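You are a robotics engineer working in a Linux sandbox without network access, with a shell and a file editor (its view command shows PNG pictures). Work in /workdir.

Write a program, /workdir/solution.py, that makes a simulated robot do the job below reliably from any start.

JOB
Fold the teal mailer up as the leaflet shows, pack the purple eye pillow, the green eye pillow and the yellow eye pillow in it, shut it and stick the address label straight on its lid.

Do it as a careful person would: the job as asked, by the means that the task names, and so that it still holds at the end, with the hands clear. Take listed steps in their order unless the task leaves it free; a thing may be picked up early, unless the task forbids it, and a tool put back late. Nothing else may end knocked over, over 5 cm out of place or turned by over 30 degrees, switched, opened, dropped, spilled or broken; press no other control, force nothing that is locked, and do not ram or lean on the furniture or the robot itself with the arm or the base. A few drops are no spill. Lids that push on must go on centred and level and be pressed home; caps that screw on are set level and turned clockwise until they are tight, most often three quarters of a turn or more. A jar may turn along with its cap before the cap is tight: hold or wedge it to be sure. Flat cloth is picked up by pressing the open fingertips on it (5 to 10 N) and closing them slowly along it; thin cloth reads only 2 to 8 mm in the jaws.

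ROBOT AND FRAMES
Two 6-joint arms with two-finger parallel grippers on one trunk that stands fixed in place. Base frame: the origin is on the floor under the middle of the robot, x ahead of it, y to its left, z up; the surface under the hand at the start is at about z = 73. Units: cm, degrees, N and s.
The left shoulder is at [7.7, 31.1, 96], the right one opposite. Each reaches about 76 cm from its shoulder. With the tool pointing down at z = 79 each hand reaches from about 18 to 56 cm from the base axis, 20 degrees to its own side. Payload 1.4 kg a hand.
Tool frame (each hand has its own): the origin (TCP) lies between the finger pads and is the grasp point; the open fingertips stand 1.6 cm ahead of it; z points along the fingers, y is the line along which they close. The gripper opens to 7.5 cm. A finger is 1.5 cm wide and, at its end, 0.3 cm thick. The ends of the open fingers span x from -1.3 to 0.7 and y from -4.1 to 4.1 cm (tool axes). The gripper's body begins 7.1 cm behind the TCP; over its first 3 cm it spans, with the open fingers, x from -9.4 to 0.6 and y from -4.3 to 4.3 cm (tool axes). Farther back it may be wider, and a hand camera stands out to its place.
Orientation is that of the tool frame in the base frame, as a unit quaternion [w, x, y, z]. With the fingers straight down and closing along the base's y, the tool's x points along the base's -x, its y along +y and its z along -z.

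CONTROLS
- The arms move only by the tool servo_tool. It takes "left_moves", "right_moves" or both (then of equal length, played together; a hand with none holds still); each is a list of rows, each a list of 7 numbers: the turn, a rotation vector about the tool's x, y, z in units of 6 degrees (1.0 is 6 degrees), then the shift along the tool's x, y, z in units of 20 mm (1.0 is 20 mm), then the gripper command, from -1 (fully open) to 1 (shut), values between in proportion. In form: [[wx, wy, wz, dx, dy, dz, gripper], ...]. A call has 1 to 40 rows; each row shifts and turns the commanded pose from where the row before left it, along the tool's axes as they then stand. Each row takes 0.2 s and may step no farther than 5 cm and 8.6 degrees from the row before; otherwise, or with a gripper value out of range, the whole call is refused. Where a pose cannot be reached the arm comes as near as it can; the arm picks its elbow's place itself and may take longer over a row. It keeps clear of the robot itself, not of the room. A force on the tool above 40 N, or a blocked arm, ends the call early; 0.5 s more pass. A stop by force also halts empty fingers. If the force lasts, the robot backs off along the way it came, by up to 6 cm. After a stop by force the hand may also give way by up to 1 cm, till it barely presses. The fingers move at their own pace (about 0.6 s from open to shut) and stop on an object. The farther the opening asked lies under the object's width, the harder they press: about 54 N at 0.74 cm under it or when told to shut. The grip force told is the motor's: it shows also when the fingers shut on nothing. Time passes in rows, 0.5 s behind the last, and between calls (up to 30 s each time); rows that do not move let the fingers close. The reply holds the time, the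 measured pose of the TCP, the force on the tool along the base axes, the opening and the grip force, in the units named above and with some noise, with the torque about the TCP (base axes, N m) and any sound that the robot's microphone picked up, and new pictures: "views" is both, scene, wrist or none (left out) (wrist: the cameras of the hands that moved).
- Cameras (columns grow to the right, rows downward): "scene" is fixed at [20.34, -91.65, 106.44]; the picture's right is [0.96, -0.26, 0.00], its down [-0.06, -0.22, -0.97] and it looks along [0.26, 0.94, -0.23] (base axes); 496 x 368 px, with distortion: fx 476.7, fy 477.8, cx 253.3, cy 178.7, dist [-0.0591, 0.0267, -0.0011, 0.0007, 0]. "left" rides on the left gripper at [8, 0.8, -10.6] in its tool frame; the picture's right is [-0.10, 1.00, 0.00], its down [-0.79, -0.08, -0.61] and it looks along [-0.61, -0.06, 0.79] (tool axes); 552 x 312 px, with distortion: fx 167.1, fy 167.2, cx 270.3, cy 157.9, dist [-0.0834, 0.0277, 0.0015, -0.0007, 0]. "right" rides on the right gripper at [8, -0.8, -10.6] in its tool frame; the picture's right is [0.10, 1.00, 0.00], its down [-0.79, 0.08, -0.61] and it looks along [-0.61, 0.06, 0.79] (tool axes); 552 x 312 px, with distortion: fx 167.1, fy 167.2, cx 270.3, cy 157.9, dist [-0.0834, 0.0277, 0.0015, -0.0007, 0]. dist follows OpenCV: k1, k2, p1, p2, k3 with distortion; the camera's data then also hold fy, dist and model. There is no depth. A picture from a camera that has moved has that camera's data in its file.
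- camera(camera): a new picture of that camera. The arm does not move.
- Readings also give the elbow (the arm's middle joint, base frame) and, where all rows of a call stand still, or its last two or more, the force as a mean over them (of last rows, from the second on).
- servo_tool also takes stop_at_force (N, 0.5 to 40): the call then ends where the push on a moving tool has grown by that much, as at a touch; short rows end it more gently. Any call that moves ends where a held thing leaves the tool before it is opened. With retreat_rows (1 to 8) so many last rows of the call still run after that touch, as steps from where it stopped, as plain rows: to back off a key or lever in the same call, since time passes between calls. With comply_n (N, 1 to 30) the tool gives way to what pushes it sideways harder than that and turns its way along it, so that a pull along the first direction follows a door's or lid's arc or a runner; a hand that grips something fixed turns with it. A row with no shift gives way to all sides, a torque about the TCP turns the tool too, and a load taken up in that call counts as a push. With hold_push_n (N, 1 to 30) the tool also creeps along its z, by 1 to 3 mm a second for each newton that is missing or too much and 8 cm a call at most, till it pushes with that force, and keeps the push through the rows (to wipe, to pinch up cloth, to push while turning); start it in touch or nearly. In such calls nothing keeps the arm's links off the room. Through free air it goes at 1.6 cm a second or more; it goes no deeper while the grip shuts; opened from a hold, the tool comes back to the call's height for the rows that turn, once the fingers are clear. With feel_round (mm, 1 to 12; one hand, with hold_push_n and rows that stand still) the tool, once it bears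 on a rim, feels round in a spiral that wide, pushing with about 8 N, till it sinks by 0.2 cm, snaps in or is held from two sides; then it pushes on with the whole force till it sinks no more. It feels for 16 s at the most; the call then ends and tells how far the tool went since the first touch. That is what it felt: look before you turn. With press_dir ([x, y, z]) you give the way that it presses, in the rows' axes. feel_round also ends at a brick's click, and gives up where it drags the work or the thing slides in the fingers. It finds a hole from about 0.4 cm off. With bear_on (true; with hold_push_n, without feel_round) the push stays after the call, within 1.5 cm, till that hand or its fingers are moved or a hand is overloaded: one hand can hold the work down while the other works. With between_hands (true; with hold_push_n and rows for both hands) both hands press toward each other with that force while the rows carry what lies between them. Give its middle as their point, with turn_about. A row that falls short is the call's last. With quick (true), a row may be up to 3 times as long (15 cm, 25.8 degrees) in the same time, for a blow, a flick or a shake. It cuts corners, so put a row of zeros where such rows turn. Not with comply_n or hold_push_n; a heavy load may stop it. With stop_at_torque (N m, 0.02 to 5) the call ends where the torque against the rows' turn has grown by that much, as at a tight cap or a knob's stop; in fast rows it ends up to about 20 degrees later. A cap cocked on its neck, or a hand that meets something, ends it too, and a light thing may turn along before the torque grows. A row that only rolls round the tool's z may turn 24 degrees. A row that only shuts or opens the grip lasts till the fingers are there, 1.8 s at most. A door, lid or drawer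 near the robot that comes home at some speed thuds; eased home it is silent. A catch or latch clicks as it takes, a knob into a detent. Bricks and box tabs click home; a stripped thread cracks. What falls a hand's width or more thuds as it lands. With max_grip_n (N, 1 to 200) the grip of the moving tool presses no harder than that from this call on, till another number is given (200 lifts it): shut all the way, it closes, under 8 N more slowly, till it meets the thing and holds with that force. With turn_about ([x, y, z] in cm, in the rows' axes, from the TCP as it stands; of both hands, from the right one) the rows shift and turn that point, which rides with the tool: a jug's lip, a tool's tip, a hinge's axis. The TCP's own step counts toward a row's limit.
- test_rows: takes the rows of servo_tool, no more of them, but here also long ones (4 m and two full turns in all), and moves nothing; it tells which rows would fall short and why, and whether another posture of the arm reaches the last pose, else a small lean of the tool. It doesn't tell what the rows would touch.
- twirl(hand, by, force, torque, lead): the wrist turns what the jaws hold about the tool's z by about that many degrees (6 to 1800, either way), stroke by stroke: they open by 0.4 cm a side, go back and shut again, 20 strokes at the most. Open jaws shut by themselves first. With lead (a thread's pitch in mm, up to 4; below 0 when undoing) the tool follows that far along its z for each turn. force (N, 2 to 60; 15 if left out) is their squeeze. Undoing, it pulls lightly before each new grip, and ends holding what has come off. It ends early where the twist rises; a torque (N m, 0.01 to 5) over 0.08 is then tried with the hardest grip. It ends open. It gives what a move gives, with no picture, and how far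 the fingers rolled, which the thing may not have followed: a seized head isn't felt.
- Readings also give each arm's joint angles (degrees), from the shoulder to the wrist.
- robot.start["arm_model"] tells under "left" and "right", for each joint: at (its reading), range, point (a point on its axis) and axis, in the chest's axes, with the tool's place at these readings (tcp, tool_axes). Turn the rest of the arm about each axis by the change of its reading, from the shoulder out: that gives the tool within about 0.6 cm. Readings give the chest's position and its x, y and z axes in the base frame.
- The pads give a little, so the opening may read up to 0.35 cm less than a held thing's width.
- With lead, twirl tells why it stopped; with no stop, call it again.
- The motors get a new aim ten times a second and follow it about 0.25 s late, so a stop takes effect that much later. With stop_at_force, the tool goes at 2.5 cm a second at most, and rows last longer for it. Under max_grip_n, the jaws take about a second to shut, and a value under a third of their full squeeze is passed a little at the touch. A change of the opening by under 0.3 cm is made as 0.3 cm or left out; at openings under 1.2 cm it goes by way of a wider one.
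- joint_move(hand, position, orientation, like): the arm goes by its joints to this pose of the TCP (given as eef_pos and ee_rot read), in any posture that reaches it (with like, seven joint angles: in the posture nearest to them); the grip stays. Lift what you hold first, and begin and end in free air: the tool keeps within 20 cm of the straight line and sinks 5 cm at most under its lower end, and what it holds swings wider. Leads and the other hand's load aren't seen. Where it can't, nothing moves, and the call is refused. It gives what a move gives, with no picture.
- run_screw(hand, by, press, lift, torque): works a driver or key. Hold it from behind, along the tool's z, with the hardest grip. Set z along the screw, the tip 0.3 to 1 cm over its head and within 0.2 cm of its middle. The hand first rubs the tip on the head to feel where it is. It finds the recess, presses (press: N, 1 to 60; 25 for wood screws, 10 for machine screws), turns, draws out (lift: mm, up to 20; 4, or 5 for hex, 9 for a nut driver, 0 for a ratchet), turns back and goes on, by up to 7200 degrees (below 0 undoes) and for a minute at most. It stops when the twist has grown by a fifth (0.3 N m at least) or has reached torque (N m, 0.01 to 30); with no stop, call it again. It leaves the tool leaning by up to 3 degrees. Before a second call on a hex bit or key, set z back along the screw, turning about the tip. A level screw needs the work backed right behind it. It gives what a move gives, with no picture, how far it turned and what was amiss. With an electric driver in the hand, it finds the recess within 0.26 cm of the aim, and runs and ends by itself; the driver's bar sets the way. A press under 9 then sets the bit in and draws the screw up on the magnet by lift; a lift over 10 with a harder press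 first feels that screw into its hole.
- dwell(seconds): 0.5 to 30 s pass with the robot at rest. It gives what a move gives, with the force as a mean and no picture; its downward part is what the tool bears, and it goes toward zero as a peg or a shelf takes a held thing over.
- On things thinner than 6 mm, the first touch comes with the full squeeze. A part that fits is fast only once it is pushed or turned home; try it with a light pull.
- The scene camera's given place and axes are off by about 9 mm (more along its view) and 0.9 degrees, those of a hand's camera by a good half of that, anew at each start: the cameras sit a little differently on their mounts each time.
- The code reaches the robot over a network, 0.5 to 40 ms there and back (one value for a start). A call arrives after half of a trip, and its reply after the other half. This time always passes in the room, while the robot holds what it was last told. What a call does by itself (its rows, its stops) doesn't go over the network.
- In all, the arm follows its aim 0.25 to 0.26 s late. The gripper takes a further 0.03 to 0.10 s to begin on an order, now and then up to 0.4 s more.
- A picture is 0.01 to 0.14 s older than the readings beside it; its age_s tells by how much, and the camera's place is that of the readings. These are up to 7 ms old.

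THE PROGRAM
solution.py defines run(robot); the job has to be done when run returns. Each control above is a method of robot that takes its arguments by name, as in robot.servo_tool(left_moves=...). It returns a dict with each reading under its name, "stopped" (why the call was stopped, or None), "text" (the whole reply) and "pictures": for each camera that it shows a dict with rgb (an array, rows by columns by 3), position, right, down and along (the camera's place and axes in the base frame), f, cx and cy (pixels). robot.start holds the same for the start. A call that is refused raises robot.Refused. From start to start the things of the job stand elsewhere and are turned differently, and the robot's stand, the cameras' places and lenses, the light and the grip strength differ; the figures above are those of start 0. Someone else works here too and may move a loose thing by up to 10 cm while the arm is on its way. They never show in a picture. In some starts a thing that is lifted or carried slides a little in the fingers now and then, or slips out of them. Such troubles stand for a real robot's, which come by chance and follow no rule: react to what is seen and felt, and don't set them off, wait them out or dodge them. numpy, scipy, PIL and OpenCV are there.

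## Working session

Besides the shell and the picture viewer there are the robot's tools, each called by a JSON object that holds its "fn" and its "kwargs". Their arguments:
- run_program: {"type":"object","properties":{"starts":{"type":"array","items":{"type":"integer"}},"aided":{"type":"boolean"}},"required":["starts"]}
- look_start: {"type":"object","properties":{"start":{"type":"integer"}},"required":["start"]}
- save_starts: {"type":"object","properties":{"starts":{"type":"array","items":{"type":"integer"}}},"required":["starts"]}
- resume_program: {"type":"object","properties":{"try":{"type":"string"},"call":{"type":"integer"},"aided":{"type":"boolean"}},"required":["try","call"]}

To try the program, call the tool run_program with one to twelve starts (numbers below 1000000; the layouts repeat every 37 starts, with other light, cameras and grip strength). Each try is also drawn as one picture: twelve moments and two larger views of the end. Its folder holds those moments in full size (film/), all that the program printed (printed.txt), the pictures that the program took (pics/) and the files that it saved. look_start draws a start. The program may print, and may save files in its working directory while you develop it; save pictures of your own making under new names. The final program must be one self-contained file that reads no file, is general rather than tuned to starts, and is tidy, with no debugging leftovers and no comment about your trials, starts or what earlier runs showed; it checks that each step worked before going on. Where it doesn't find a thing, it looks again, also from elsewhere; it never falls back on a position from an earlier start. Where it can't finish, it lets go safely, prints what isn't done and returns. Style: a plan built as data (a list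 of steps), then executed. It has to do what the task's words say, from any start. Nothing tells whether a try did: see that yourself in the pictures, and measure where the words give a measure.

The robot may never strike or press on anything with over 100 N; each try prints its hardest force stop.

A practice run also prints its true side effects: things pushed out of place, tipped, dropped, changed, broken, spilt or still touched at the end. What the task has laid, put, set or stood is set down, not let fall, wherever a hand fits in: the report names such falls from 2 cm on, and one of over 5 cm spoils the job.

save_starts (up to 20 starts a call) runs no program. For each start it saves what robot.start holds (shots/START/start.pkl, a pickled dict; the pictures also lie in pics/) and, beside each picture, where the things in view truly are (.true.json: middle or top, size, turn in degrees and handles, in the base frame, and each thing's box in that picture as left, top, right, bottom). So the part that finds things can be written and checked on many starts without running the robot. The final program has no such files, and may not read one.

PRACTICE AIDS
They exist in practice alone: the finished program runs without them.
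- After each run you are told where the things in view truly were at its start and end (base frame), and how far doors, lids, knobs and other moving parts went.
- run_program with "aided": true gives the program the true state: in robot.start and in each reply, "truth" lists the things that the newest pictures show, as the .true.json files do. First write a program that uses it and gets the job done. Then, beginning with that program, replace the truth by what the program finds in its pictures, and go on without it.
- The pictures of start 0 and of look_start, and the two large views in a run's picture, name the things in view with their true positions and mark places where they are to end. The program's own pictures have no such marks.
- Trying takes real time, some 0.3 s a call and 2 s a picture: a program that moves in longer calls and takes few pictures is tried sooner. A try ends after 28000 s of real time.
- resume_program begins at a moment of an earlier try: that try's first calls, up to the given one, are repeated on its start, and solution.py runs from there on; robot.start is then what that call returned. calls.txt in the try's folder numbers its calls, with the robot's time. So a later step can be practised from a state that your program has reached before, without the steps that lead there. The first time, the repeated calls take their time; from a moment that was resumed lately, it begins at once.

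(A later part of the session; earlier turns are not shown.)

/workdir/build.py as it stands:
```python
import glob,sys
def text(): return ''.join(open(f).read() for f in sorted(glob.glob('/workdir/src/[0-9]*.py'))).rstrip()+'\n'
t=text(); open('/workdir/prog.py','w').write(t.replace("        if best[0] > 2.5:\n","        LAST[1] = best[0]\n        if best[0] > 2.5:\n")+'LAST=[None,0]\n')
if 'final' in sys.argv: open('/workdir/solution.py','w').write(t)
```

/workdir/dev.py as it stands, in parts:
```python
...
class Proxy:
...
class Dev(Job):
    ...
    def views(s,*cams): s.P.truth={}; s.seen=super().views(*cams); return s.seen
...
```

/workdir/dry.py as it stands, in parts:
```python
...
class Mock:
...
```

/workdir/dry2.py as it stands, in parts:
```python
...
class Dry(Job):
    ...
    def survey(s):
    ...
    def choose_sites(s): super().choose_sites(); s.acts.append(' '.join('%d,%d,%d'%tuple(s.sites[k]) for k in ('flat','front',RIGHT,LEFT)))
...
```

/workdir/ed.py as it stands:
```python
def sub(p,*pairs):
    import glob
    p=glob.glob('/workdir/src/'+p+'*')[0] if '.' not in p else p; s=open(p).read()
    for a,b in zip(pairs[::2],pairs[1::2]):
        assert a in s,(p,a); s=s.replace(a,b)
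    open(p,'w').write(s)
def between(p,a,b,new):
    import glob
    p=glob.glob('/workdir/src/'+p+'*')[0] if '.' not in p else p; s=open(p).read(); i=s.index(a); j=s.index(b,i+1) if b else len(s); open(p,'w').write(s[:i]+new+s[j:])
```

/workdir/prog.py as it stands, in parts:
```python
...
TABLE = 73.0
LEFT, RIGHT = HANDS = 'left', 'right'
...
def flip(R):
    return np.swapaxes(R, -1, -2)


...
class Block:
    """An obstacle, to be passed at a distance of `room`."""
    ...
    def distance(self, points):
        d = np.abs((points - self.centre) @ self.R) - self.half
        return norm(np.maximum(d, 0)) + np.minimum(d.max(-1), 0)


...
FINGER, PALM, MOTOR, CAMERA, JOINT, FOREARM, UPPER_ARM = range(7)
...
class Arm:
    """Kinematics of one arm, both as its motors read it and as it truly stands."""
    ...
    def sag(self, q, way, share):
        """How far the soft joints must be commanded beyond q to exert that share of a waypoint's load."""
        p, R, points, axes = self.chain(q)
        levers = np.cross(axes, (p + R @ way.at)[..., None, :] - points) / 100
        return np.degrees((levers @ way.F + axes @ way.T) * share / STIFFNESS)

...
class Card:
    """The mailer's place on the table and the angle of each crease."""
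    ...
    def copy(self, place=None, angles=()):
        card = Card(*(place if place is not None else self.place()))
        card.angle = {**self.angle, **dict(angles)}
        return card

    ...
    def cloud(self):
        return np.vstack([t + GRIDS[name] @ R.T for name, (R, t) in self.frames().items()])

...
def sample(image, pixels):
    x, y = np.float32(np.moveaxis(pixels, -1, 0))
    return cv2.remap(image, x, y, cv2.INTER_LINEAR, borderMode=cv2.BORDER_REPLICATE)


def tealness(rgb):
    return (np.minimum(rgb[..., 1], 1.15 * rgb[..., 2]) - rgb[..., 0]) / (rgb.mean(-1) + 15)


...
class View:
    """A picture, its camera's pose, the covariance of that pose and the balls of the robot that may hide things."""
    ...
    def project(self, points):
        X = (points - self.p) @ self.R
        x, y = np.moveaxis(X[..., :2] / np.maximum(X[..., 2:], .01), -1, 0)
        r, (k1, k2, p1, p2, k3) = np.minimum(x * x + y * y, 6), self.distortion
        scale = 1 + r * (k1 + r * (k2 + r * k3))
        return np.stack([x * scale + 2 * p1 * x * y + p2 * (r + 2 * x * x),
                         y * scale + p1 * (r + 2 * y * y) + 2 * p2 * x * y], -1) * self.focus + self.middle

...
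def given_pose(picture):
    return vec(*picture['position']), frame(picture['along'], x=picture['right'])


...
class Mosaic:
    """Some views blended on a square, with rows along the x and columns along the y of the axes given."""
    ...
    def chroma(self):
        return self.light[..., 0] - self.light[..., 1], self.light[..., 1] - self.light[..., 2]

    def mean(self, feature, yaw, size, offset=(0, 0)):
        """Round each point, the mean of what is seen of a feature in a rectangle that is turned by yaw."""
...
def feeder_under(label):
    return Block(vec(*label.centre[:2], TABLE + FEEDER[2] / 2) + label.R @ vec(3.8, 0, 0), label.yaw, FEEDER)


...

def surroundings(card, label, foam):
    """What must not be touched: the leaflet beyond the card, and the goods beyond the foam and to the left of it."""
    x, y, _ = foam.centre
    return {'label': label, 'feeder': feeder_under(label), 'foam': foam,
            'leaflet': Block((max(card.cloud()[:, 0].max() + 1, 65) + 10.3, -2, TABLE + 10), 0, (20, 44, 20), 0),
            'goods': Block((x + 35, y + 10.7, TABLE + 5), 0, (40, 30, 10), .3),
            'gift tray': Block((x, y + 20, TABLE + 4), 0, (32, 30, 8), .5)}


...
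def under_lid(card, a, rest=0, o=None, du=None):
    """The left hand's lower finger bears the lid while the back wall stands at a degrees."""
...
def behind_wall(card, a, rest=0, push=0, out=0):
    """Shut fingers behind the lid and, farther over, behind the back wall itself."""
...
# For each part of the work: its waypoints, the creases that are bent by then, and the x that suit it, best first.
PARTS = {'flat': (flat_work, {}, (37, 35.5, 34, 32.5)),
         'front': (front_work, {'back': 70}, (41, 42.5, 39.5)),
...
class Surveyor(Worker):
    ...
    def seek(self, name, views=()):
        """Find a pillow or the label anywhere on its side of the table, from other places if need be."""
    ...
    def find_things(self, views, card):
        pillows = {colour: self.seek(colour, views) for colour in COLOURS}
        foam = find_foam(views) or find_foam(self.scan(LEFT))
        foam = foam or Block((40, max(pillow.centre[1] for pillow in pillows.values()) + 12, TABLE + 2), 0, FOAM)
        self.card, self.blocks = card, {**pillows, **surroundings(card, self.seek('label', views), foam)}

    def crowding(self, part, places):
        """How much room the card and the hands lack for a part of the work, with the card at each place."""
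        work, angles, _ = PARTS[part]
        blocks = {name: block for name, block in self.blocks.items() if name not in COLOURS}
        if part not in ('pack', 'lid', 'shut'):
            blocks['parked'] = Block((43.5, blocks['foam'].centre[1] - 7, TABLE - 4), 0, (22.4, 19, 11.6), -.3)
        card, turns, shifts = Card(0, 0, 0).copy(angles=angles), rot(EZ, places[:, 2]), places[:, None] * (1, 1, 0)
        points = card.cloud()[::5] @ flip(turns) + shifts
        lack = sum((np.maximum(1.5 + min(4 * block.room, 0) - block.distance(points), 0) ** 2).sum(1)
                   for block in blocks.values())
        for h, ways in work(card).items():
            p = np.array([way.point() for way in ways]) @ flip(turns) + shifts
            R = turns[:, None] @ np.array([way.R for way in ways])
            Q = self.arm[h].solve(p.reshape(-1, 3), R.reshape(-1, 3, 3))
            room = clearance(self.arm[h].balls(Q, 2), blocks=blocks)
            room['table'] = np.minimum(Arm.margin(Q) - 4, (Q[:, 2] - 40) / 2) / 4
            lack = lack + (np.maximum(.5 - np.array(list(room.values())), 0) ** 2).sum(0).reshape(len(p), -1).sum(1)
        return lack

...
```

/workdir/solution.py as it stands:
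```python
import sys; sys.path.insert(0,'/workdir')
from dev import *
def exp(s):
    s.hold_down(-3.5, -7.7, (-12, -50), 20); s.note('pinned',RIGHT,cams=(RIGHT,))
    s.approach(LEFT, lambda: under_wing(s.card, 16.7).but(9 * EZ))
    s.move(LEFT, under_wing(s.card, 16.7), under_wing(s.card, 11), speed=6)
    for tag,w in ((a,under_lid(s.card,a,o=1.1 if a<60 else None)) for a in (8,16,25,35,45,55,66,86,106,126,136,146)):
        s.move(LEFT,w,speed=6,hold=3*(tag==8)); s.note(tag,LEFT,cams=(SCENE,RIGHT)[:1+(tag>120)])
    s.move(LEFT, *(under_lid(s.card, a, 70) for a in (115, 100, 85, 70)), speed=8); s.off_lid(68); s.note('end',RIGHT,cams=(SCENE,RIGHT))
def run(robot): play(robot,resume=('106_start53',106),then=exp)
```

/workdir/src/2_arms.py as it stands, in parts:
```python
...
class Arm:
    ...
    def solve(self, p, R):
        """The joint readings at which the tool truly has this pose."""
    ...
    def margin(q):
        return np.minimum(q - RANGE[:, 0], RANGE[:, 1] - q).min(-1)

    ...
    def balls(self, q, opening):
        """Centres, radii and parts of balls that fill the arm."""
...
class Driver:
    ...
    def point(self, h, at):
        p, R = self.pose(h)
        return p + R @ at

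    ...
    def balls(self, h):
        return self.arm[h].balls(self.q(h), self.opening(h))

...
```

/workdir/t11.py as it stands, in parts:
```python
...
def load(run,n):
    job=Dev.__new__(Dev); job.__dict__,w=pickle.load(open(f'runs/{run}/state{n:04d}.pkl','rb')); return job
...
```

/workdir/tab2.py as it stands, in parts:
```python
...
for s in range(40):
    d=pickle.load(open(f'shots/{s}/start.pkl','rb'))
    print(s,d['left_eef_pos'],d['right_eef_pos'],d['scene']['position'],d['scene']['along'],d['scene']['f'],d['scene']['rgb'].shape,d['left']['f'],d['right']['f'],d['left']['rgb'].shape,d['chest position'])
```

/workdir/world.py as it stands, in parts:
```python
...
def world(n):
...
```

View /workdir/v/a.png

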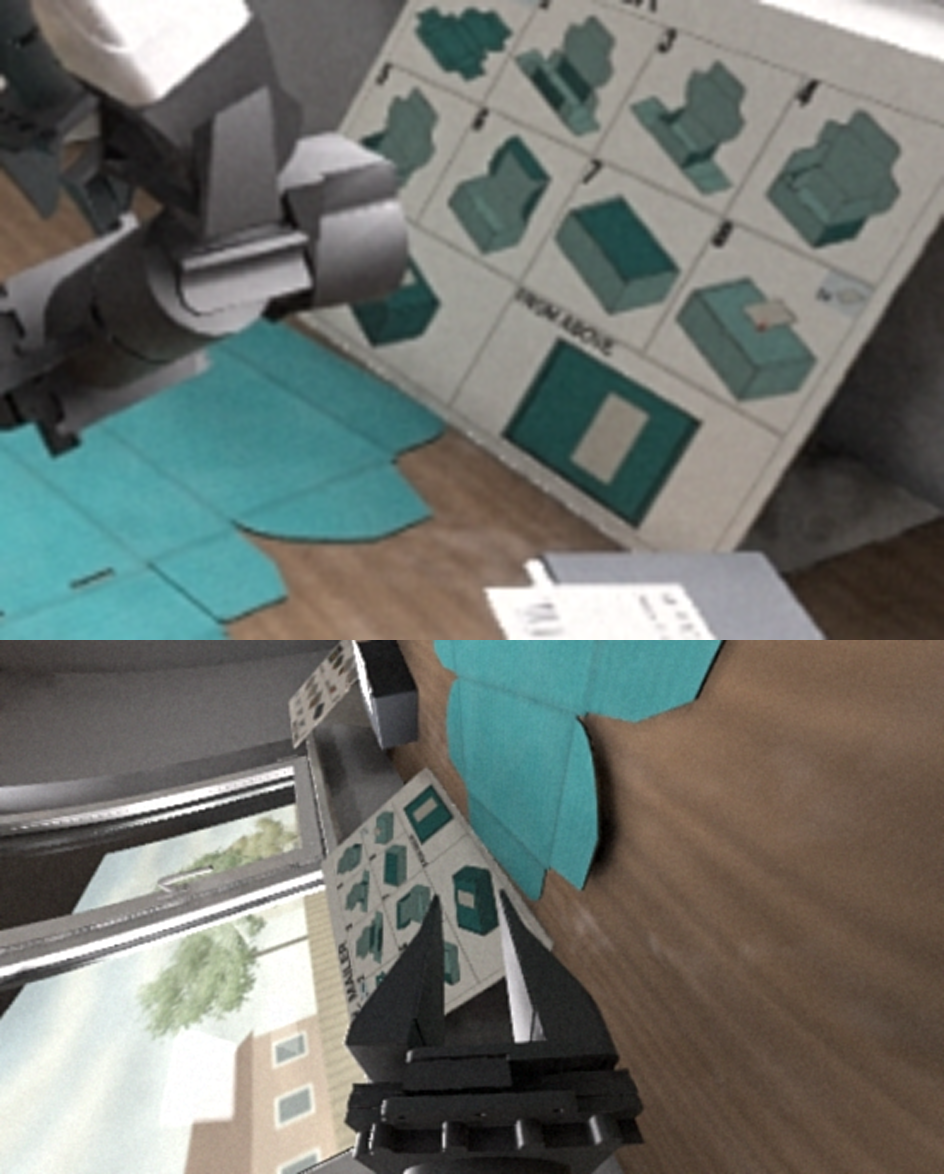

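```bash
cd /workdir; sed -n 1,75p src/4_sight.py; sed -n 1,115p src/5_eyes.py | sed -n 1,50p; sed -n 1,102p src/6_things.py
```

```text
# ---------------------------------------------------------------- seeing the mailer

def sample(image, pixels):
    x, y = np.float32(np.moveaxis(pixels, -1, 0))
    return cv2.remap(image, x, y, cv2.INTER_LINEAR, borderMode=cv2.BORDER_REPLICATE)


def tealness(rgb):
    return (np.minimum(rgb[..., 1], 1.15 * rgb[..., 2]) - rgb[..., 0]) / (rgb.mean(-1) + 15)


def pose_spread(shift, turn):
    return np.diag(np.repeat([shift, turn], 3) ** 2.)


class View:
    """A picture, its camera's pose, the covariance of that pose and the balls of the robot that may hide things."""

    def __init__(self, picture, p, R, covariance, balls):
        self.rgb = cv2.GaussianBlur(np.float32(picture['rgb']), (0, 0), .5)
        self.focus, self.middle = vec(picture['f'], picture['fy']), vec(picture['cx'], picture['cy'])
        self.distortion, self.size = vec(*picture['dist']), vec(*self.rgb.shape[1::-1])
        self.p, self.R, self.covariance, self.balls = p, R, covariance, balls
        self.coarse = None

    def moved(self, error):
        view = copy.copy(self)
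        view.p, view.R = self.p + error[:3], from_rotvec(np.radians(error[3:])) @ self.R
        view.coarse = None
        return view

    def project(self, points):
        X = (points - self.p) @ self.R
        x, y = np.moveaxis(X[..., :2] / np.maximum(X[..., 2:], .01), -1, 0)
        r, (k1, k2, p1, p2, k3) = np.minimum(x * x + y * y, 6), self.distortion
        scale = 1 + r * (k1 + r * (k2 + r * k3))
        return np.stack([x * scale + 2 * p1 * x * y + p2 * (r + 2 * x * x),
                         y * scale + p1 * (r + 2 * y * y) + 2 * p2 * x * y], -1) * self.focus + self.middle

    def rays(self, pixels):
        plane = (np.reshape(pixels, (-1, 1, 2)) - self.middle) / self.focus
        plane = cv2.undistortPointsIter(plane, np.eye(3), self.distortion, None, None, (3, 40, 1e-9))[:, 0]
        return unit(np.c_[plane, np.ones(len(plane))]) @ self.R.T

    def hidden(self, rays, distance):
        """Whether the robot stands in these rays before that distance."""
        centres, radii, distance = self.balls[0] - self.p, self.balls[1] + .4, np.reshape(distance, (-1, 1))
        along = rays @ centres.T
        near = (along > 0) & (norm(centres) ** 2 - along ** 2 < radii ** 2) & (norm(centres) > radii + 2.5)
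        at_shelf = self.p + rays * np.maximum((83.4 - self.p[2]) / np.minimum(rays[:, 2:], -1e-3), 0)
        return (near & (along - radii < distance)).any(1) | (at_shelf[:, 0] < 17.5) & (abs(at_shelf[:, 1]) < 42)

    def shows(self, points):
        pixels = self.project(points)
        inside = ((pixels > 4) & (pixels < self.size - 5)).all(-1) & ((points - self.p) @ self.R[:, 2] > 4)
        inside[inside] = ~self.hidden(unit(points[inside] - self.p), norm(points[inside] - self.p))
        return inside

    def evidence(self):
        """A coarse fan of rays, each with +1 if it shows teal, -1 if it shows something else, 0 if unknown."""
        if self.coarse is None:
            step = 3 if self.focus[0] > 250 else 4
            pixels = np.mgrid[2:self.size[0] - 2:step, 2:self.size[1] - 2:step].transpose(1, 2, 0)
            rgb, rays = sample(self.rgb, pixels).reshape(-1, 3), self.rays(pixels)
            vote = np.clip((tealness(rgb) - .14) / .12, -1, 1)
            vote[(rgb.min(1) > 235) | (rgb.max(1) < 14) | self.hidden(rays, 999) & (vote < .99)] = 0
            self.coarse = rays[vote != 0], vote[vote != 0]
        return self.coarse


def pierced(corners, eye, rays):
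    """For each ray from the eye, which of the panels it passes through."""
    spokes = corners - eye
    fences = np.cross(spokes, np.roll(spokes, -1, 1))
    fences *= np.sign((fences.sum(1) * spokes.mean(1)).sum(-1))[:, None, None]
# ---------------------------------------------------------------- the cameras

SCENE = 'scene'
UNKNOWNS = {'card': slice(0, 3), LEFT: slice(3, 33), RIGHT: slice(33, 63), SCENE: slice(63, 69)}
MOUNT_SPREAD = np.repeat([.5, .35], 3)
PRIOR = np.r_[3, 3, 6, ERROR_SPREAD, MOUNT_SPREAD, ERROR_SPREAD, MOUNT_SPREAD, [.8] * 3, [.7] * 3]
WOBBLE = {LEFT: pose_spread(.1, .28), RIGHT: pose_spread(.1, .28), SCENE: pose_spread(.02, .02)}


def given_pose(picture):
    return vec(*picture['position']), frame(picture['along'], x=picture['right'])


def pose_change(start, end):
    return np.r_[end[0] - start[0], np.degrees(to_rotvec(end[1] @ start[1].T))]


class Shot:
    """A picture, and how the arms stood for it."""

    def __init__(self, driver, camera, picture):
        self.camera, self.picture = camera, picture
        self.stand = {h: (driver.q(h), driver.opening(h)) for h in HANDS}


class Eyes:
    """Knows where the cameras truly are. It learns that, and the errors of the arms, from shots of the flat card."""

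    def __init__(self, driver):
        self.driver, self.mount = driver, {}
        for h in HANDS:
            (p, R), (eye, axes) = driver.reading(h), given_pose(driver.robot.start['pictures'][h])
            self.mount[h] = (eye - p) @ R, R.T @ axes
        self.reset()

    def reset(self):
        self.errors, self.covariance = np.zeros(len(PRIOR)), np.diag(PRIOR ** 2)

    def shoot(self, camera):
        return Shot(self.driver, camera, self.driver.robot.camera(camera=camera)['pictures'][camera])

    def pose(self, shot, errors):
        e = errors[UNKNOWNS[shot.camera]]
        if shot.camera == SCENE:
            (p, R), (offset, turn) = given_pose(shot.picture), (ZERO, np.eye(3))
        else:
            p, R = self.driver.arm[shot.camera].true(shot.stand[shot.camera][0], e[:-6])
            offset, turn = self.mount[shot.camera]
        return p + R @ (offset + e[-6:-3]), R @ from_rotvec(np.radians(e[-3:])) @ turn

# ---------------------------------------------------------------- seeing the other things

COLOURS = {'purple': lambda a, b: np.minimum(-b, a + .1) / .15,
           'green': lambda a, b: np.minimum(-a, b + .2 * a) / .12,
           'yellow': lambda a, b: np.minimum(b - 1.2 * a - .05, .5 - 2 * np.abs(a - .16)) / .15}
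PILLOW, LABEL, FEEDER, FOAM = (11.8, 5.4, 1.8), (9, 6, .3), (12, 12, 7.5), (23.4, 5.6, 4.6)


class Mosaic:
    """Some views blended on a square, with rows along the x and columns along the y of the axes given."""

    def __init__(self, views, centre, half, step, axes=np.eye(3)):
        self.step, ticks = step, np.arange(-int(half / step), int(half / step) + 1) * step
        self.points = centre + np.stack(np.meshgrid(ticks, ticks, 0, indexing='ij'), -1)[:, :, 0] @ axes.T
        layers, weights = [], []
        for view in views:
            sight = self.points - view.p
            layers.append(sample(view.rgb, view.project(self.points)))
            weights.append(view.shows(self.points) * view.focus[0] ** 2 * -(sight @ axes[:, 2]) / norm(sight) ** 3)
        weights = np.array(weights)
        weights *= weights > .25 * weights.max(0)
        self.seen = weights.sum(0) > 0
        self.light = np.log((weights[..., None] * layers).sum(0) / (weights.sum(0)[..., None] + 1e-9) + 10)

    def chroma(self):
        return self.light[..., 0] - self.light[..., 1], self.light[..., 1] - self.light[..., 2]

    def mean(self, feature, yaw, size, offset=(0, 0)):
        """Round each point, the mean of what is seen of a feature in a rectangle that is turned by yaw."""
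        reach = int((norm(vec(*size)) / 2 + norm(vec(*offset))) / self.step) + 1
        grid = np.moveaxis(np.mgrid[-reach:reach + 1, -reach:reach + 1], 0, -1) * self.step @ rot(EZ, yaw)[:2, :2]
        kernel = np.clip((vec(*size) / 2 - np.abs(grid - offset)) / self.step + .5, 0, 1).prod(-1)
        total, seen = (cv2.filter2D(np.float32(layer), -1, np.float32(kernel / kernel.sum()), borderType=0)
                       for layer in (feature * self.seen, self.seen))
        return total / np.maximum(seen, .2), seen

    def best(self, score, yaws):
        scores = np.array([score(yaw) for yaw in yaws])
        i, row, column = np.unravel_index(scores.argmax(), scores.shape)
        return self.points[row, column], yaws[i], scores.max()


def search(views, centre, half, scorer, yaws, axes=np.eye(3)):
    """The place, yaw and score of the best match in a square: first coarsely, then finely."""
    mosaic = Mosaic(views, centre, half, .4, axes)
    place, yaw, _ = mosaic.best(scorer(mosaic), yaws)
    mosaic = Mosaic(views, place, 10, .125, axes)
    return mosaic.best(scorer(mosaic), yaw + np.arange(-7., 8))


def find_pillow(views, colour, centre, half):
    def scorer(mosaic):
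        feature = np.clip(COLOURS[colour](*mosaic.chroma()), 0, 1)

        def score(yaw):
            inside, seen = mosaic.mean(feature, yaw, (11.6, 5.5))
            return (2 * inside - 1.9 * mosaic.mean(feature, yaw, (14.2, 8.5))[0]) * np.minimum(seen + .3, 1)
        return score

    place, yaw, score = search(views, centre, half, scorer, np.arange(-90., 90, 7.5))
    return Block(place, yaw, PILLOW, 0) if score > .25 else None


def find_label(views, centre, half, axes=np.eye(3)):
    """The label is brighter than what lies beyond each of its sides."""
    def scorer(mosaic):
        bright = mosaic.light.min(-1)
        white = np.clip((bright - np.percentile(bright[mosaic.seen], 50) - .1) / .3, 0, 1) if mosaic.seen.any() else 0

        def score(yaw):
            sides = []
            for out, size in ((vec(4.5, 0), (.5, 5)), (vec(0, 3), (8, .5))):
                for k in (1, -1):
                    (inner, _), (outer, seen) = (mosaic.mean(bright, yaw, size, k * (out + d * unit(out)))
                                                 for d in (-.25, .4))
                    sides.append(np.tanh((inner - outer) * 3) * (seen > .3))
            return (np.mean(sides, 0) + np.min(sides, 0) / 2) * mosaic.mean(white, yaw, LABEL[:2])[0]
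        return score

    place, yaw, score = search(views, centre, half, scorer, np.arange(-90., 90, 6), axes)
    return Block(place, yaw, LABEL, 2.5) if score > .2 else None


def feeder_under(label):
    return Block(vec(*label.centre[:2], TABLE + FEEDER[2] / 2) + label.R @ vec(3.8, 0, 0), label.yaw, FEEDER)


def find_foam(views):
    """The dark block that bounds the free part of the table on the left, by the foot of its right side."""
    mosaic = Mosaic([view for view in views if view.p[1] < 35], (42, 48, TABLE), 24, .4)
    bright, warm = (layer - np.median(layer[mosaic.seen]) for layer in (mosaic.light.mean(-1), sum(mosaic.chroma())))
    dark = np.clip(-5 * warm, 0, 1) * np.clip(.5 - 2 * bright, 0, 1)

    def score(yaw):
        (inside, seen), (beside, _), (before, _) = (mosaic.mean(dark, yaw, (length, 1.6), offset) for length, offset in
                                                    ((23, (0, -1.4)), (23, (0, -3.4)), (2, (-13, -1.4))))
        return (inside - beside - .1 * before) * seen

    place, yaw, score = mosaic.best(score, [0])
    return Block(place + FOAM[2] / 2 * EZ, yaw, FOAM) if score > .25 else None
```

```bash
cd /workdir; ls shots | tr '\n' ' '; cat > t14.py <<'E'
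from dev import *
import json
rows=[]
S=[int(a) for a in sys.argv[1:]]
for s in S:
    st=pickle.load(open(f'shots/{s}/start.pkl','rb')); pics=st['pictures']
    vs=[View(pics[c],*given_pose(pics[c]),None,(np.zeros((1,3)),np.zeros(1))) for c in ('scene','right','left')]
    ims=[]
    for v in vs[:1]:
        xs=np.arange(85,55,-.125); ys=np.arange(30,-30,-.25); P=np.stack(np.meshgrid(xs,ys,73.,indexing='ij'),-1)[:,:,0]
        im=np.uint8(sample(v.rgb,v.project(P)))[...,::-1].copy()
        for x in(60,65,70,75,80): r=int((85-x)*8); cv2.line(im,(0,r),(14,r),(0,255,255)); cv2.line(im,(226,r),(240,r),(0,255,255)); cv2.putText(im,str(x),(15,r+4),0,.35,(0,255,255))
        cv2.line(im,(0,160),(240,160),(0,0,255),1)
        cv2.putText(im,str(s),(180,18),0,.6,(0,255,255),2); ims.append(im)
    rows.append(np.hstack(ims))
rows+=[rows[0]*0]*(-len(rows)%7)
cv2.imwrite('v/a.png',np.vstack([np.hstack(rows[i:i+7]) for i in range(0,len(rows),7)]))
E
python3 t14.py $(seq 0 27)
```

```text
0 1 10 11 12 13 14 15 16 17 18 19 2 20 21 22 23 24 25 26 27 28 29 3 30 31 32 33 34 35 36 37 38 39 4 5 6 7 8 9 
```

View /workdir/v/a.png

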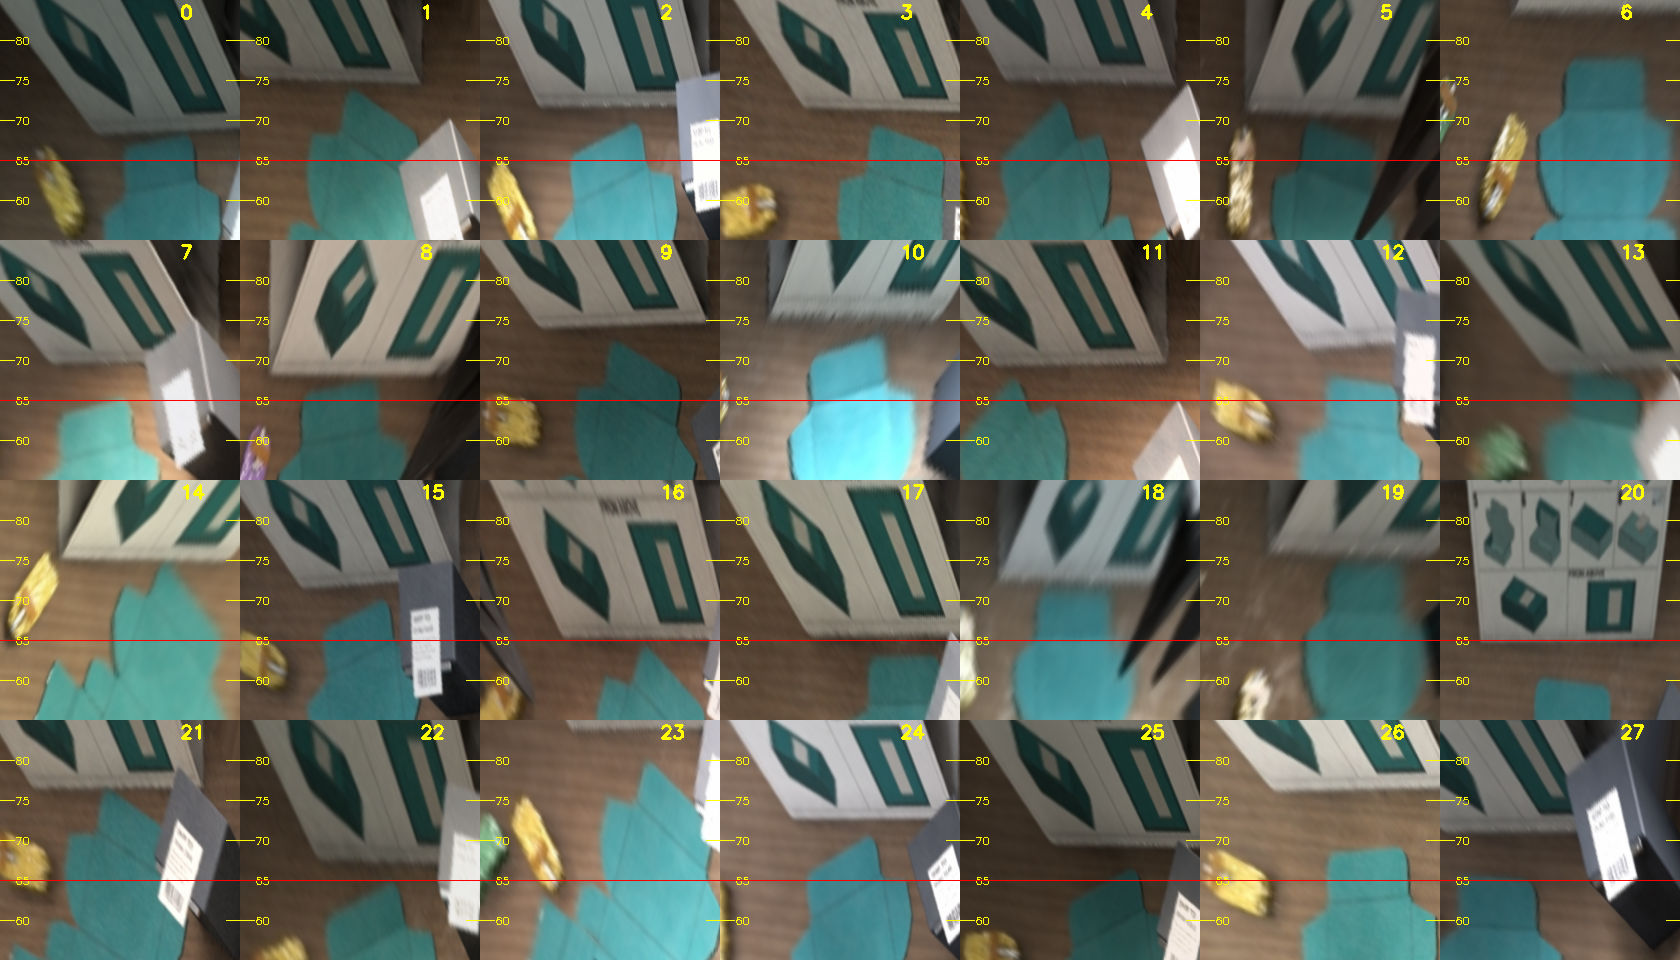

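```bash
cd /workdir; PYTHONPATH=. python3 - <<'E'
from ed import *
between('6_',"def surroundings(",None,'''def find_leaflet(views, card):
    """The leaflet that stands beyond the card, by its foot: there the table gives way to paler, cooler paper."""
    far = card.cloud()[:, 0].max()
    mosaic = Mosaic(views, (far + 4, -2, TABLE), 14, .25)
    mosaic.seen &= tealness(np.exp(mosaic.light)) < .1
    paper, middle = mosaic.light.mean(-1) / 3 - sum(mosaic.chroma()), len(mosaic.points) // 2
    (beyond, seen), (before, seen_too) = (mosaic.mean(paper, 0, (1, 26), (x, 0)) for x in (.6, -.6))
    xs, step = mosaic.points[:, middle, 0], ((beyond - before) * (np.minimum(seen, seen_too) > .2))[:, middle]
    step[(xs < far - .5) | (xs > far + 10)] = 0
    foot = xs[np.argmax(step > .85 * step.max())] if step.max() > .06 else far + 1
    return Block((foot + 10, -2, TABLE + 10), 0, (20, 44, 20), 0)


def surroundings(label, foam):
    """What must not be touched: the label and its feeder, and the goods beyond the foam and to the left of it."""
    x, y, _ = foam.centre
    return {'label': label, 'feeder': feeder_under(label), 'foam': foam,
            'goods': Block((x + 35, y + 10.7, TABLE + 5), 0, (40, 30, 10), .3),
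            'gift tray': Block((x, y + 20, TABLE + 4), 0, (32, 30, 8), .5)}


''')
sub('8a',"""        self.card, self.blocks = card, {**pillows, **surroundings(card, self.seek('label', views), foam)}""",
"""        others = surroundings(self.seek('label', views), foam)
        self.card, self.blocks = card, {**pillows, **others, 'leaflet': find_leaflet(views, card)}""",
"(37, 35.5, 34, 32.5)","(37, 35.5, 34, 32.5, 31)")
E
python3 build.py; ls runs/106_start53/pics | head -60 | tr '\n' ' '; cat dry2.py | head -30; grep -n "def view" -A14 src/5_eyes.py
```

```text
000_left.json 000_left.png 000_right.json 000_right.png 000_scene.json 000_scene.png 003_scene.json 003_scene.png 004_left.json 004_left.png 005_right.json 005_right.png 007_left.json 007_left.png 010_left.json 010_left.png 012_left.json 012_left.png 014_left.json 014_left.png 017_left.json 017_left.png 019_left.json 019_left.png 023_left.json 023_left.png 026_left.json 026_left.png 028_left.json 028_left.png 030_left.json 030_left.png 034_right.json 034_right.png 037_right.json 037_right.png 039_right.json 039_right.png 041_right.json 041_right.png 044_right.json 044_right.png 046_right.json 046_right.png 050_right.json 050_right.png 053_right.json 053_right.png 055_right.json 055_right.png 057_right.json 057_right.png 060_left.json 060_left.png 061_right.json 061_right.png 062_scene.json 062_scene.png 065_left.json 065_left.png """Kinematic dry run over layouts."""
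import dev; from dev import *; from dry import Mock; from world import world
class Dry(Job):
    extra=False; tag=''
    def survey(s):
        s.blocks={'things': Block((45, 0, TABLE + 3), 0, (60, 140, 10), 0)}; s.home(*HANDS); s.card,s.blocks=world(s.driver.robot.r.n); s.bad={}
        leg=s.driver.leg; s.driver.q=lambda h:s.driver.aim[h]
        def watch(h,end,q_end,rows):
            q0=s.driver.aim[h]; out=leg(h,end,q_end,rows); arm=s.arm[h]; Q=np.array([arm.inverse(p,R) for p,R,o in out]); g=OTHER[h]
            room=clearance(arm.balls(Q if end.joint else q_end[None],end.o),s.arm[g].balls(s.driver.aim[g],s.way[g].o),None,{n:b for n,b in s.blocks.items() if n not in COLOURS or 'pack' not in s.tag and 'clear' not in s.tag})
            room={k:v.min()+{'table':1.1,'arm':1,'shelf':.5,'label':1}.get(k,.7) for k,v in room.items()}; room['turn']=2-arm.miss(q_end,end)[1]
            room.update({'card-'+n:b.distance(s.card.cloud()).min() for n,b in s.blocks.items()})
            for k,v in room.items():
                if v<0: key=(s.tag,h[0],k); s.bad[key]=min(s.bad.get(key,0),round(v,1))
            return out
        s.driver.leg=watch
    def look(s,*h,**k): s.driver.robot.r.pics+=len(h)+1; return True
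    def gap(s,h,e): return e
    def choose_sites(s): super().choose_sites(); s.acts.append(' '.join('%d,%d,%d'%tuple(s.sites[k]) for k in ('flat','front',RIGHT,LEFT)))
    def lower_lid(s): s.card.angle["lid"]=56; w=s.way[RIGHT]; s.move(RIGHT,w.turned(s.card.at(6.65,0,6.66),rot(s.card.towards(0,-1),26))); s.card.angle["lid"]=74
    def clicked(s,b): return True
    def see_pillow(s,c): return True
    def see_label(s): return True
    def choose(s,h,make,*c,**k):
        r=super().choose(h,make,*c,**k)
        if c[-1][-1]==-135: s.acts.append(str(r))
        return r
    def see_hold(s): super().see_hold(); return True
    def views(s,*c): return []
    def check_label(s): s.watch(on_lid(s.card,0),s.card.axes())
63:    def view(self, shot, card=None):
64-        """The shot with its camera's pose: in the base frame or, while calibrating, relative to the card."""
65-        now, H = self.slopes(shot, lambda e: self.pose_to_card(shot, e, card) if card else self.pose(shot, e))
66-        balls = []
67-        for h, (q, opening) in shot.stand.items():
68-            balls.append(self.driver.arm[h].balls(q, opening)[:2])
69-            if h == shot.camera:
70-                p, R = self.driver.arm[h].true(q)
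71-                centres = (balls[-1][0] - p) @ R - self.mount[h][0] - self.errors[UNKNOWNS[h]][-6:-3]
72-                balls[-1] = now[0] + centres @ self.mount[h][1] @ now[1].T, balls[-1][1]
73-        balls = [np.concatenate(column) for column in zip(*balls)]
74-        stretched = 1 if shot.camera == SCENE else ramp(shot.stand[shot.camera][0][2], 25, 12, 55, 1)
75-        return View(shot.picture, *now, H @ self.covariance @ H.T + stretched * WOBBLE[shot.camera], balls)
76-
77-    def measure(self, shot, card):
```

```bash
cd /workdir; PYTHONPATH=. python3 - <<'E'
from ed import *
sub('8a',"find_leaflet(views, card)}","find_leaflet(views[:1], card)}")
E
python3 build.py; cat world.py; cat > t14.py <<'E'
from dev import *
import json
rows=[]
for s in range(37):
    st=pickle.load(open(f'shots/{s}/start.pkl','rb')); pics=st['pictures']
    v=View(pics['scene'],*given_pose(pics['scene']),None,(np.zeros((1,3)),np.zeros(1)))
    from world import world
    card=world(s)[0]; far=card.cloud()[:,0].max(); foot=find_leaflet([v],card).centre[0]-10
    xs=np.arange(far+12,far-6,-.125); ys=np.arange(25,-25,-.25); P=np.stack(np.meshgrid(xs,ys,73.,indexing='ij'),-1)[:,:,0]
    im=np.uint8(sample(v.rgb,v.project(P)))[...,::-1].copy(); r=int((far+12-foot)*8)
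    for a in(0,60,120,180): cv2.line(im,(a,r),(a+20,r),(0,0,255),1)
    cv2.putText(im,f'{s}: {foot:.1f}',(5,14),0,.5,(0,255,255),2); rows.append(im[:143])
rows+=[rows[0]*0]*(-len(rows)%8)
cv2.imwrite('v/a.png',np.vstack([np.hstack(rows[i:i+8]) for i in range(0,len(rows),8)]))
E
sed -i 's/surroundings(card, *label, *foam)/surroundings(label,foam)/; s/surroundings(card,/surroundings(/' world.py; python3 t14.py
```

```text
from prog import *
import json
def things(n):
    T=[]
    for c in('scene','left','right'):
        for t in json.load(open(f'/workdir/shots/{n}/pics/000_{c}.true.json'))['things']:
            if not any(t['name']==u['name'] and t.get('centre')==u.get('centre') for u in T): T.append(t)
    return T
def world(n):
    T=things(n); m=[t for t in T if t['name']=='teal mailer'][0]; card=Card(*m['centre'][:2],m['yaw']+90); B={}
    for c,t in zip(COLOURS,[t for t in T if t['name']=='eye pillow']): B[c]=Block(t['centre'],wrap(t['yaw']+90,180),PILLOW,0)
    t=[t for t in T if t['name']=='address label'][0]; B['label']=Block(t['centre'],t['yaw']+90,LABEL,2.5); B['feeder']=feeder_under(B['label'])
    F=[t['centre'] for t in T if t['name']=='foam insert']; P=np.array([B[c].centre for c in COLOURS]); L=B['label'].centre
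    known={11:(36.7,53.5),13:(36.7,43.5),16:(31.7,43.5),17:(31.7,43.5),4:(41.7,53.5),5:(36.7,53.5),12:(41.7,38.5)}
    x=min((31.7,36.7,41.7,46.7),key=lambda x:abs(x-(2*(card.centre[0]+2.5)+2*(P[:,0].mean()-6.3)+L[0]-12.4)/5))
    low=max(B[c].centre[1]+abs(sind(B[c].yaw))*5.9+abs(cosd(B[c].yaw))*2.7+3.5 for c in COLOURS)
    y=min([y for y in(38.5,43.5,48.5,53.5,58.5,63.5) if y>low],key=lambda y:abs(y-(card.centre[1]+53+L[1]+85)/2))
    c=F[0] if F else (*known.get(n,(x,y)),75.3)
    B.update(surroundings(card,B['label'],Block(vec(*c)-.3*EY,0,FOAM)))
    return card,B
```

View /workdir/v/a.png

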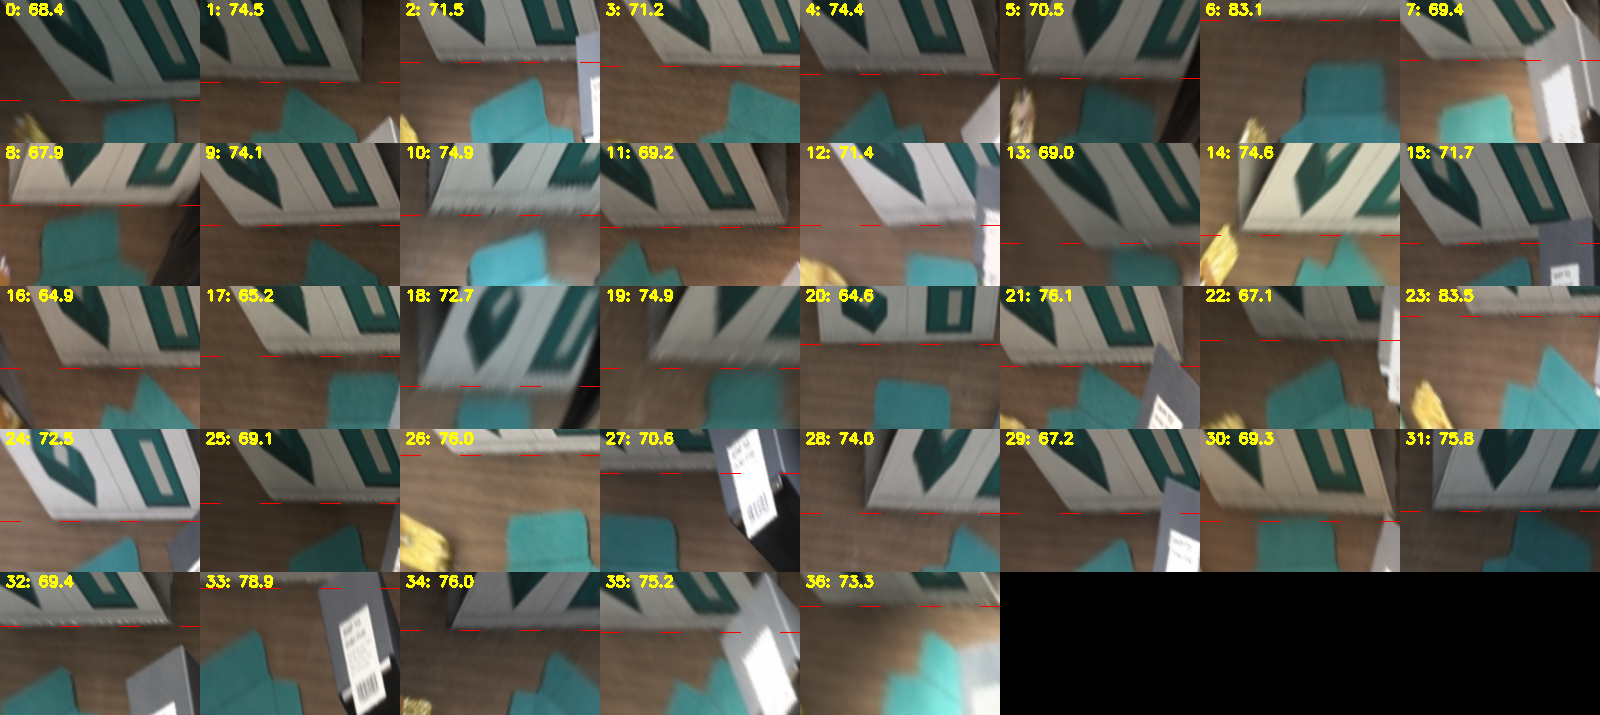

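```bash
cd /workdir; cat >> world.py <<'E'
_world=world
def world(n):
    import pickle
    card,B=_world(n); p=pickle.load(open(f'/workdir/shots/{n}/start.pkl','rb'))['pictures']['scene']
    B['leaflet']=find_leaflet([View(p,*given_pose(p),None,(np.zeros((1,3)),np.zeros(1)))],card); B['leaflet'].centre[0]-=.3
    return card,B
E
sed -n 30,60p dry2.py; cat dryall.sh
```

```text
    def check_label(s): s.watch(on_lid(s.card,0),s.card.axes())
    def transfer(s,c,spots,st):
        p=s.blocks[c]; ok=super().transfer(c,spots,st)
        if ok and st>20: s.acts.append(f'{p.centre[:2].round().astype(int)}>{s.blocks[c].centre[:2].round().astype(int)}{s.blocks[c].yaw}')
        return ok
    def drag(s,c): s.acts.append('drag%s'%s.blocks[c].centre[:2].round().astype(int)); super().drag(c)
    def route(s,h,*a):
        v=super().route(h,*a)
        if prog.LAST[1]>.5 and hasattr(s,'bad'): s.bad[s.tag,h[0],'route']=-round(prog.LAST[1],1)
        return v
prog.find_label=lambda *a:None
def dry(n):
    m=Mock(n); s=Dry(Proxy(m)); s.acts=[]; t=time.time()
    try:
        for name,steps,after,_ in PLAN:
            for step,*args in steps+after: s.tag=' '.join([step]+[a[0] for a in args if isinstance(a,str)]); getattr(s,step)(*args)
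    except Trouble as e: print('  TROUBLE',s.tag,e)
    return f'{n} {m.t:.0f}s {m.calls}c {m.pics}p {time.time()-t:.0f}cpu '+' '.join(s.acts)+' | '+'; '.join(f'{" ".join(k)} {v}' for k,v in s.bad.items())
if __name__=='__main__':
    os.makedirs('/tmp/mock',exist_ok=True); os.chdir('/tmp/mock')
    for n in sys.argv[1:]: print(dry(int(n)),flush=True)
export OMP_NUM_THREADS=1; cd /workdir
(python3 dry2.py $(seq 0 2 36) > /tmp/d0.txt &  python3 dry2.py $(seq 1 2 35) > /tmp/d1.txt; wait); cat /tmp/d0.txt /tmp/d1.txt | sed "s/take_label r label -[0-9.]*//; s/[0-9]*s [0-9]*c [0-9]*p [0-9]*cpu//; s/(\[[^)]*))//g" | grep -v '| *$' | cut -c1-420
```

```bash
cd /workdir; sed -i 's/    def clicked(s,b): return True/    def locked(s,h): s.lk=not getattr(s,"lk",True); return s.lk or sys._getframe(1).f_code.co_name=="lock_side"/' dry2.py; sh dryall.sh
```

```text
0  34,-6,8 41,-6,0 39,0,0 41,-6,0 [45 27]>[44 33]90 [33 30]>[35 33]90   | clear_pillows l card-leaflet -0.2; home l l card-leaflet -0.2; lay_straight l card-leaflet -0.2; lay_straight r card-leaflet -0.2; 
2  37,-2,0 41,-2,0 41,0,0 41,0,0 [41 22]>[44 38]90 [56 19]>[52 36]90   | fold_wing r r label 0; off_wing r r label 0; 
8  34,0,8 41,2,0 39,12,0 41,0,0 [52 29]>[52 46]90 [38 41]>[44 46]90 drag[22 42]   | fold_wing r r label -0.5; off_wing r r label -0.5; 
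16  31,-8,8 41,-6,0 39,-2,0 41,-6,0 [39 28]>[44 31]90 [54 24]>[52 31]90   | raise_back l shelf -0.1; 
18  37,0,0 41,0,0 39,8,0 41,0,0 [32 33]>[35 43]90 [44 34]>[44 43]90 [63 30]>[52 41]90   | clear_pillows l card-leaflet -0.2; home l l card-leaflet -0.2; lay_straight l card-leaflet -0.2; lay_straight r card-leaflet -0.2; fold_wing r r label 0; 
20  31,2,8 39,4,0 39,12,-8 41,0,0 [35 36]>[52 41]90 [44 21]>[35 43]90 drag[22 36]   | raise_back l shelf -0.3; raise_back l turn -2.2; 
26  34,-6,8 41,-12,0 39,-8,0 41,-12,0 [33 18]>[35 28]90 [46 15]>[44 28]90 [62 10]>[52 26]90   | raise_back l yellow 0; 
1  37,0,0 41,0,0 39,6,0 39,6,0 [28 29]>[35 48]90 [66 41]>[44 48]90   | fold_wing r r label -0.7; off_wing r r label -0.5; 
5  35,0,0 41,0,0 41,2,0 41,2,0 [44 36]>[44 43]90 [60 21]>[52 41]90   | fold_wing r r label -0.3; off_wing r r label -0.5; 
7  35,0,0 41,0,0 39,4,0 39,4,0 [41 33]>[44 43]90   | fold_wing r r label -0.7; off_wing r r label -0.5; 
13  35,-4,0 41,-6,0 39,0,0 41,-6,0 [44 24]>[44 33]90 [57 20]>[52 31]90 [28 24]>[35 33]90   | clear_pillows l card-leaflet -0.2; clear_pillows l card-yellow -0.1; home l l card-leaflet -0.2; lay_straight l card-leaflet -0.2; lay_straight r card-leaflet -0.2; take_label r turn -4.3; 
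15  37,0,0 41,0,0 41,8,0 41,0,0 [37 35]>[35 43]90 [51 31]>[44 43]90 [65 28]>[52 41]90   | clear_pillows l card-leaflet -0.2; home l l card-leaflet -0.2; lay_straight l card-leaflet -0.2; lay_straight r card-leaflet -0.2; 
17  32,-6,8 41,-6,0 42,0,-16 41,-6,-8 [34 23]>[35 33]90 [23 20]>[44 31]90 [46 11]>[52 31]90   | prise l l card-leaflet -0.2; raise_back r card-leaflet -0.2; raise_back l card-leaflet -0.2; 
21  37,0,0 41,0,0 41,8,0 41,0,0 [33 37]>[35 43]90 [48 39]>[44 43]90 drag[65 21] [58 26]>[52 41]90   | clear_pillows l card-yellow -0.2; 
23  35,-4,0 41,-12,0 39,-8,0 41,-12,0 [38 26]>[44 28]90 [63 25]>[35 28]90 [65 11]>[52 28]90   | raise_back l yellow -0.1; 
27  37,0,0 41,0,0 41,4,0 41,4,0 [29 45]>[35 48]90 [45 41]>[44 48]90 [58 33]>[52 46]90   | fold_wing r r label -0.2; 
```

```bash
cd /workdir; PYTHONPATH=. python3 - <<'E'
from ed import *
sub('8a',"""                   for block in blocks.values())
""","""                   for block in blocks.values())
        corners = card.corners().reshape(-1, 3) @ flip(turns) + shifts
        lack += 30 * np.maximum(1.2 - blocks['leaflet'].distance(corners).min(1), 0) ** 2
""")
E
python3 build.py; cat > t15.py <<'E'
from dry2 import *
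for n in (16,17,20,22,29,0,8):
    s=Dry(Proxy(Mock(n))); s.acts=[]; s.survey(); s.choose_sites(); card=Card(*s.sites['flat']); print(n,s.sites['flat'],s.blocks['leaflet'].centre[0]-10-card.cloud()[:,0].max())
    for tag,w in [(a,under_lid(card,a)) for a in(116,126,136,146)]+[(f'b{a}',behind_wall(card,a,0,16*(a>150))) for a in(120,140,156)]:
        arm=s.arm[LEFT]; q=arm.solve(w.point(),w.R); C,r,part=arm.balls(q+arm.sag(q,w,1),2.5); d=np.hypot(np.maximum(C[:,0]-16.5,0),np.maximum(C[:,2]-83.4,0))-1.8-r-(part==MOTOR); d[part>=FOREARM]=99
        print('  ',tag,round(d.min(),1),part[d.argmin()],round(Arm.margin(q)),end=';')
    print()
E
python3 t15.py
```

```text
16 [31. -8.  8.] 1.0694950908274024
   116 4.3 1.0 17;   126 2.5 1.0 12;   136 0.3 1.0 7;   146 -2.1 1.0 -1;   b120 11.8 0.0 16;   b140 10.2 0.0 14;   b156 4.7 0.0 13;
17 [31. -8.  8.] 1.2749520940619163
   116 4.3 1.0 17;   126 2.5 1.0 12;   136 0.3 1.0 7;   146 -2.1 1.0 0;   b120 11.8 0.0 16;   b140 10.2 0.0 14;   b156 4.7 0.0 13;
20 [31.  2.  8.] 0.6804821969717949
   116 4.3 1.0 10;   126 2.5 1.0 6;   136 0.5 1.0 2;   146 -1.6 1.0 1;   b120 11.9 0.0 33;   b140 10.2 0.0 29;   b156 5.1 0.0 29;
22 [32.5 -8.   8. ] 1.6753862233016292
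   116 5.8 1.0 20;   126 3.9 1.0 16;   136 1.7 1.0 10;   146 -0.9 1.0 4;   b120 13.3 0.0 17;   b140 11.7 0.0 16;   b156 6.1 0.0 15;
29 [32.5 -8.   8. ] 1.8549150863177886
   116 5.8 1.0 20;   126 3.9 1.0 16;   136 1.7 1.0 10;   146 -0.9 1.0 4;   b120 13.3 0.0 17;   b140 11.7 0.0 16;   b156 6.1 0.0 15;
0 [34. -6.  8.] 1.5304822634967508
   116 7.0 4.0 21;   126 5.4 1.0 18;   136 3.1 1.0 14;   146 0.5 1.0 7;   b120 14.8 0.0 21;   b140 13.2 0.0 19;   b156 7.5 0.0 19;
8 [32.5  0.   8. ] 2.5350157678369527
   116 5.8 1.0 14;   126 3.9 1.0 10;   136 1.8 1.0 7;   146 -0.7 1.0 4;   b120 13.4 0.0 31;   b140 11.7 0.0 27;   b156 6.4 0.0 26;
```

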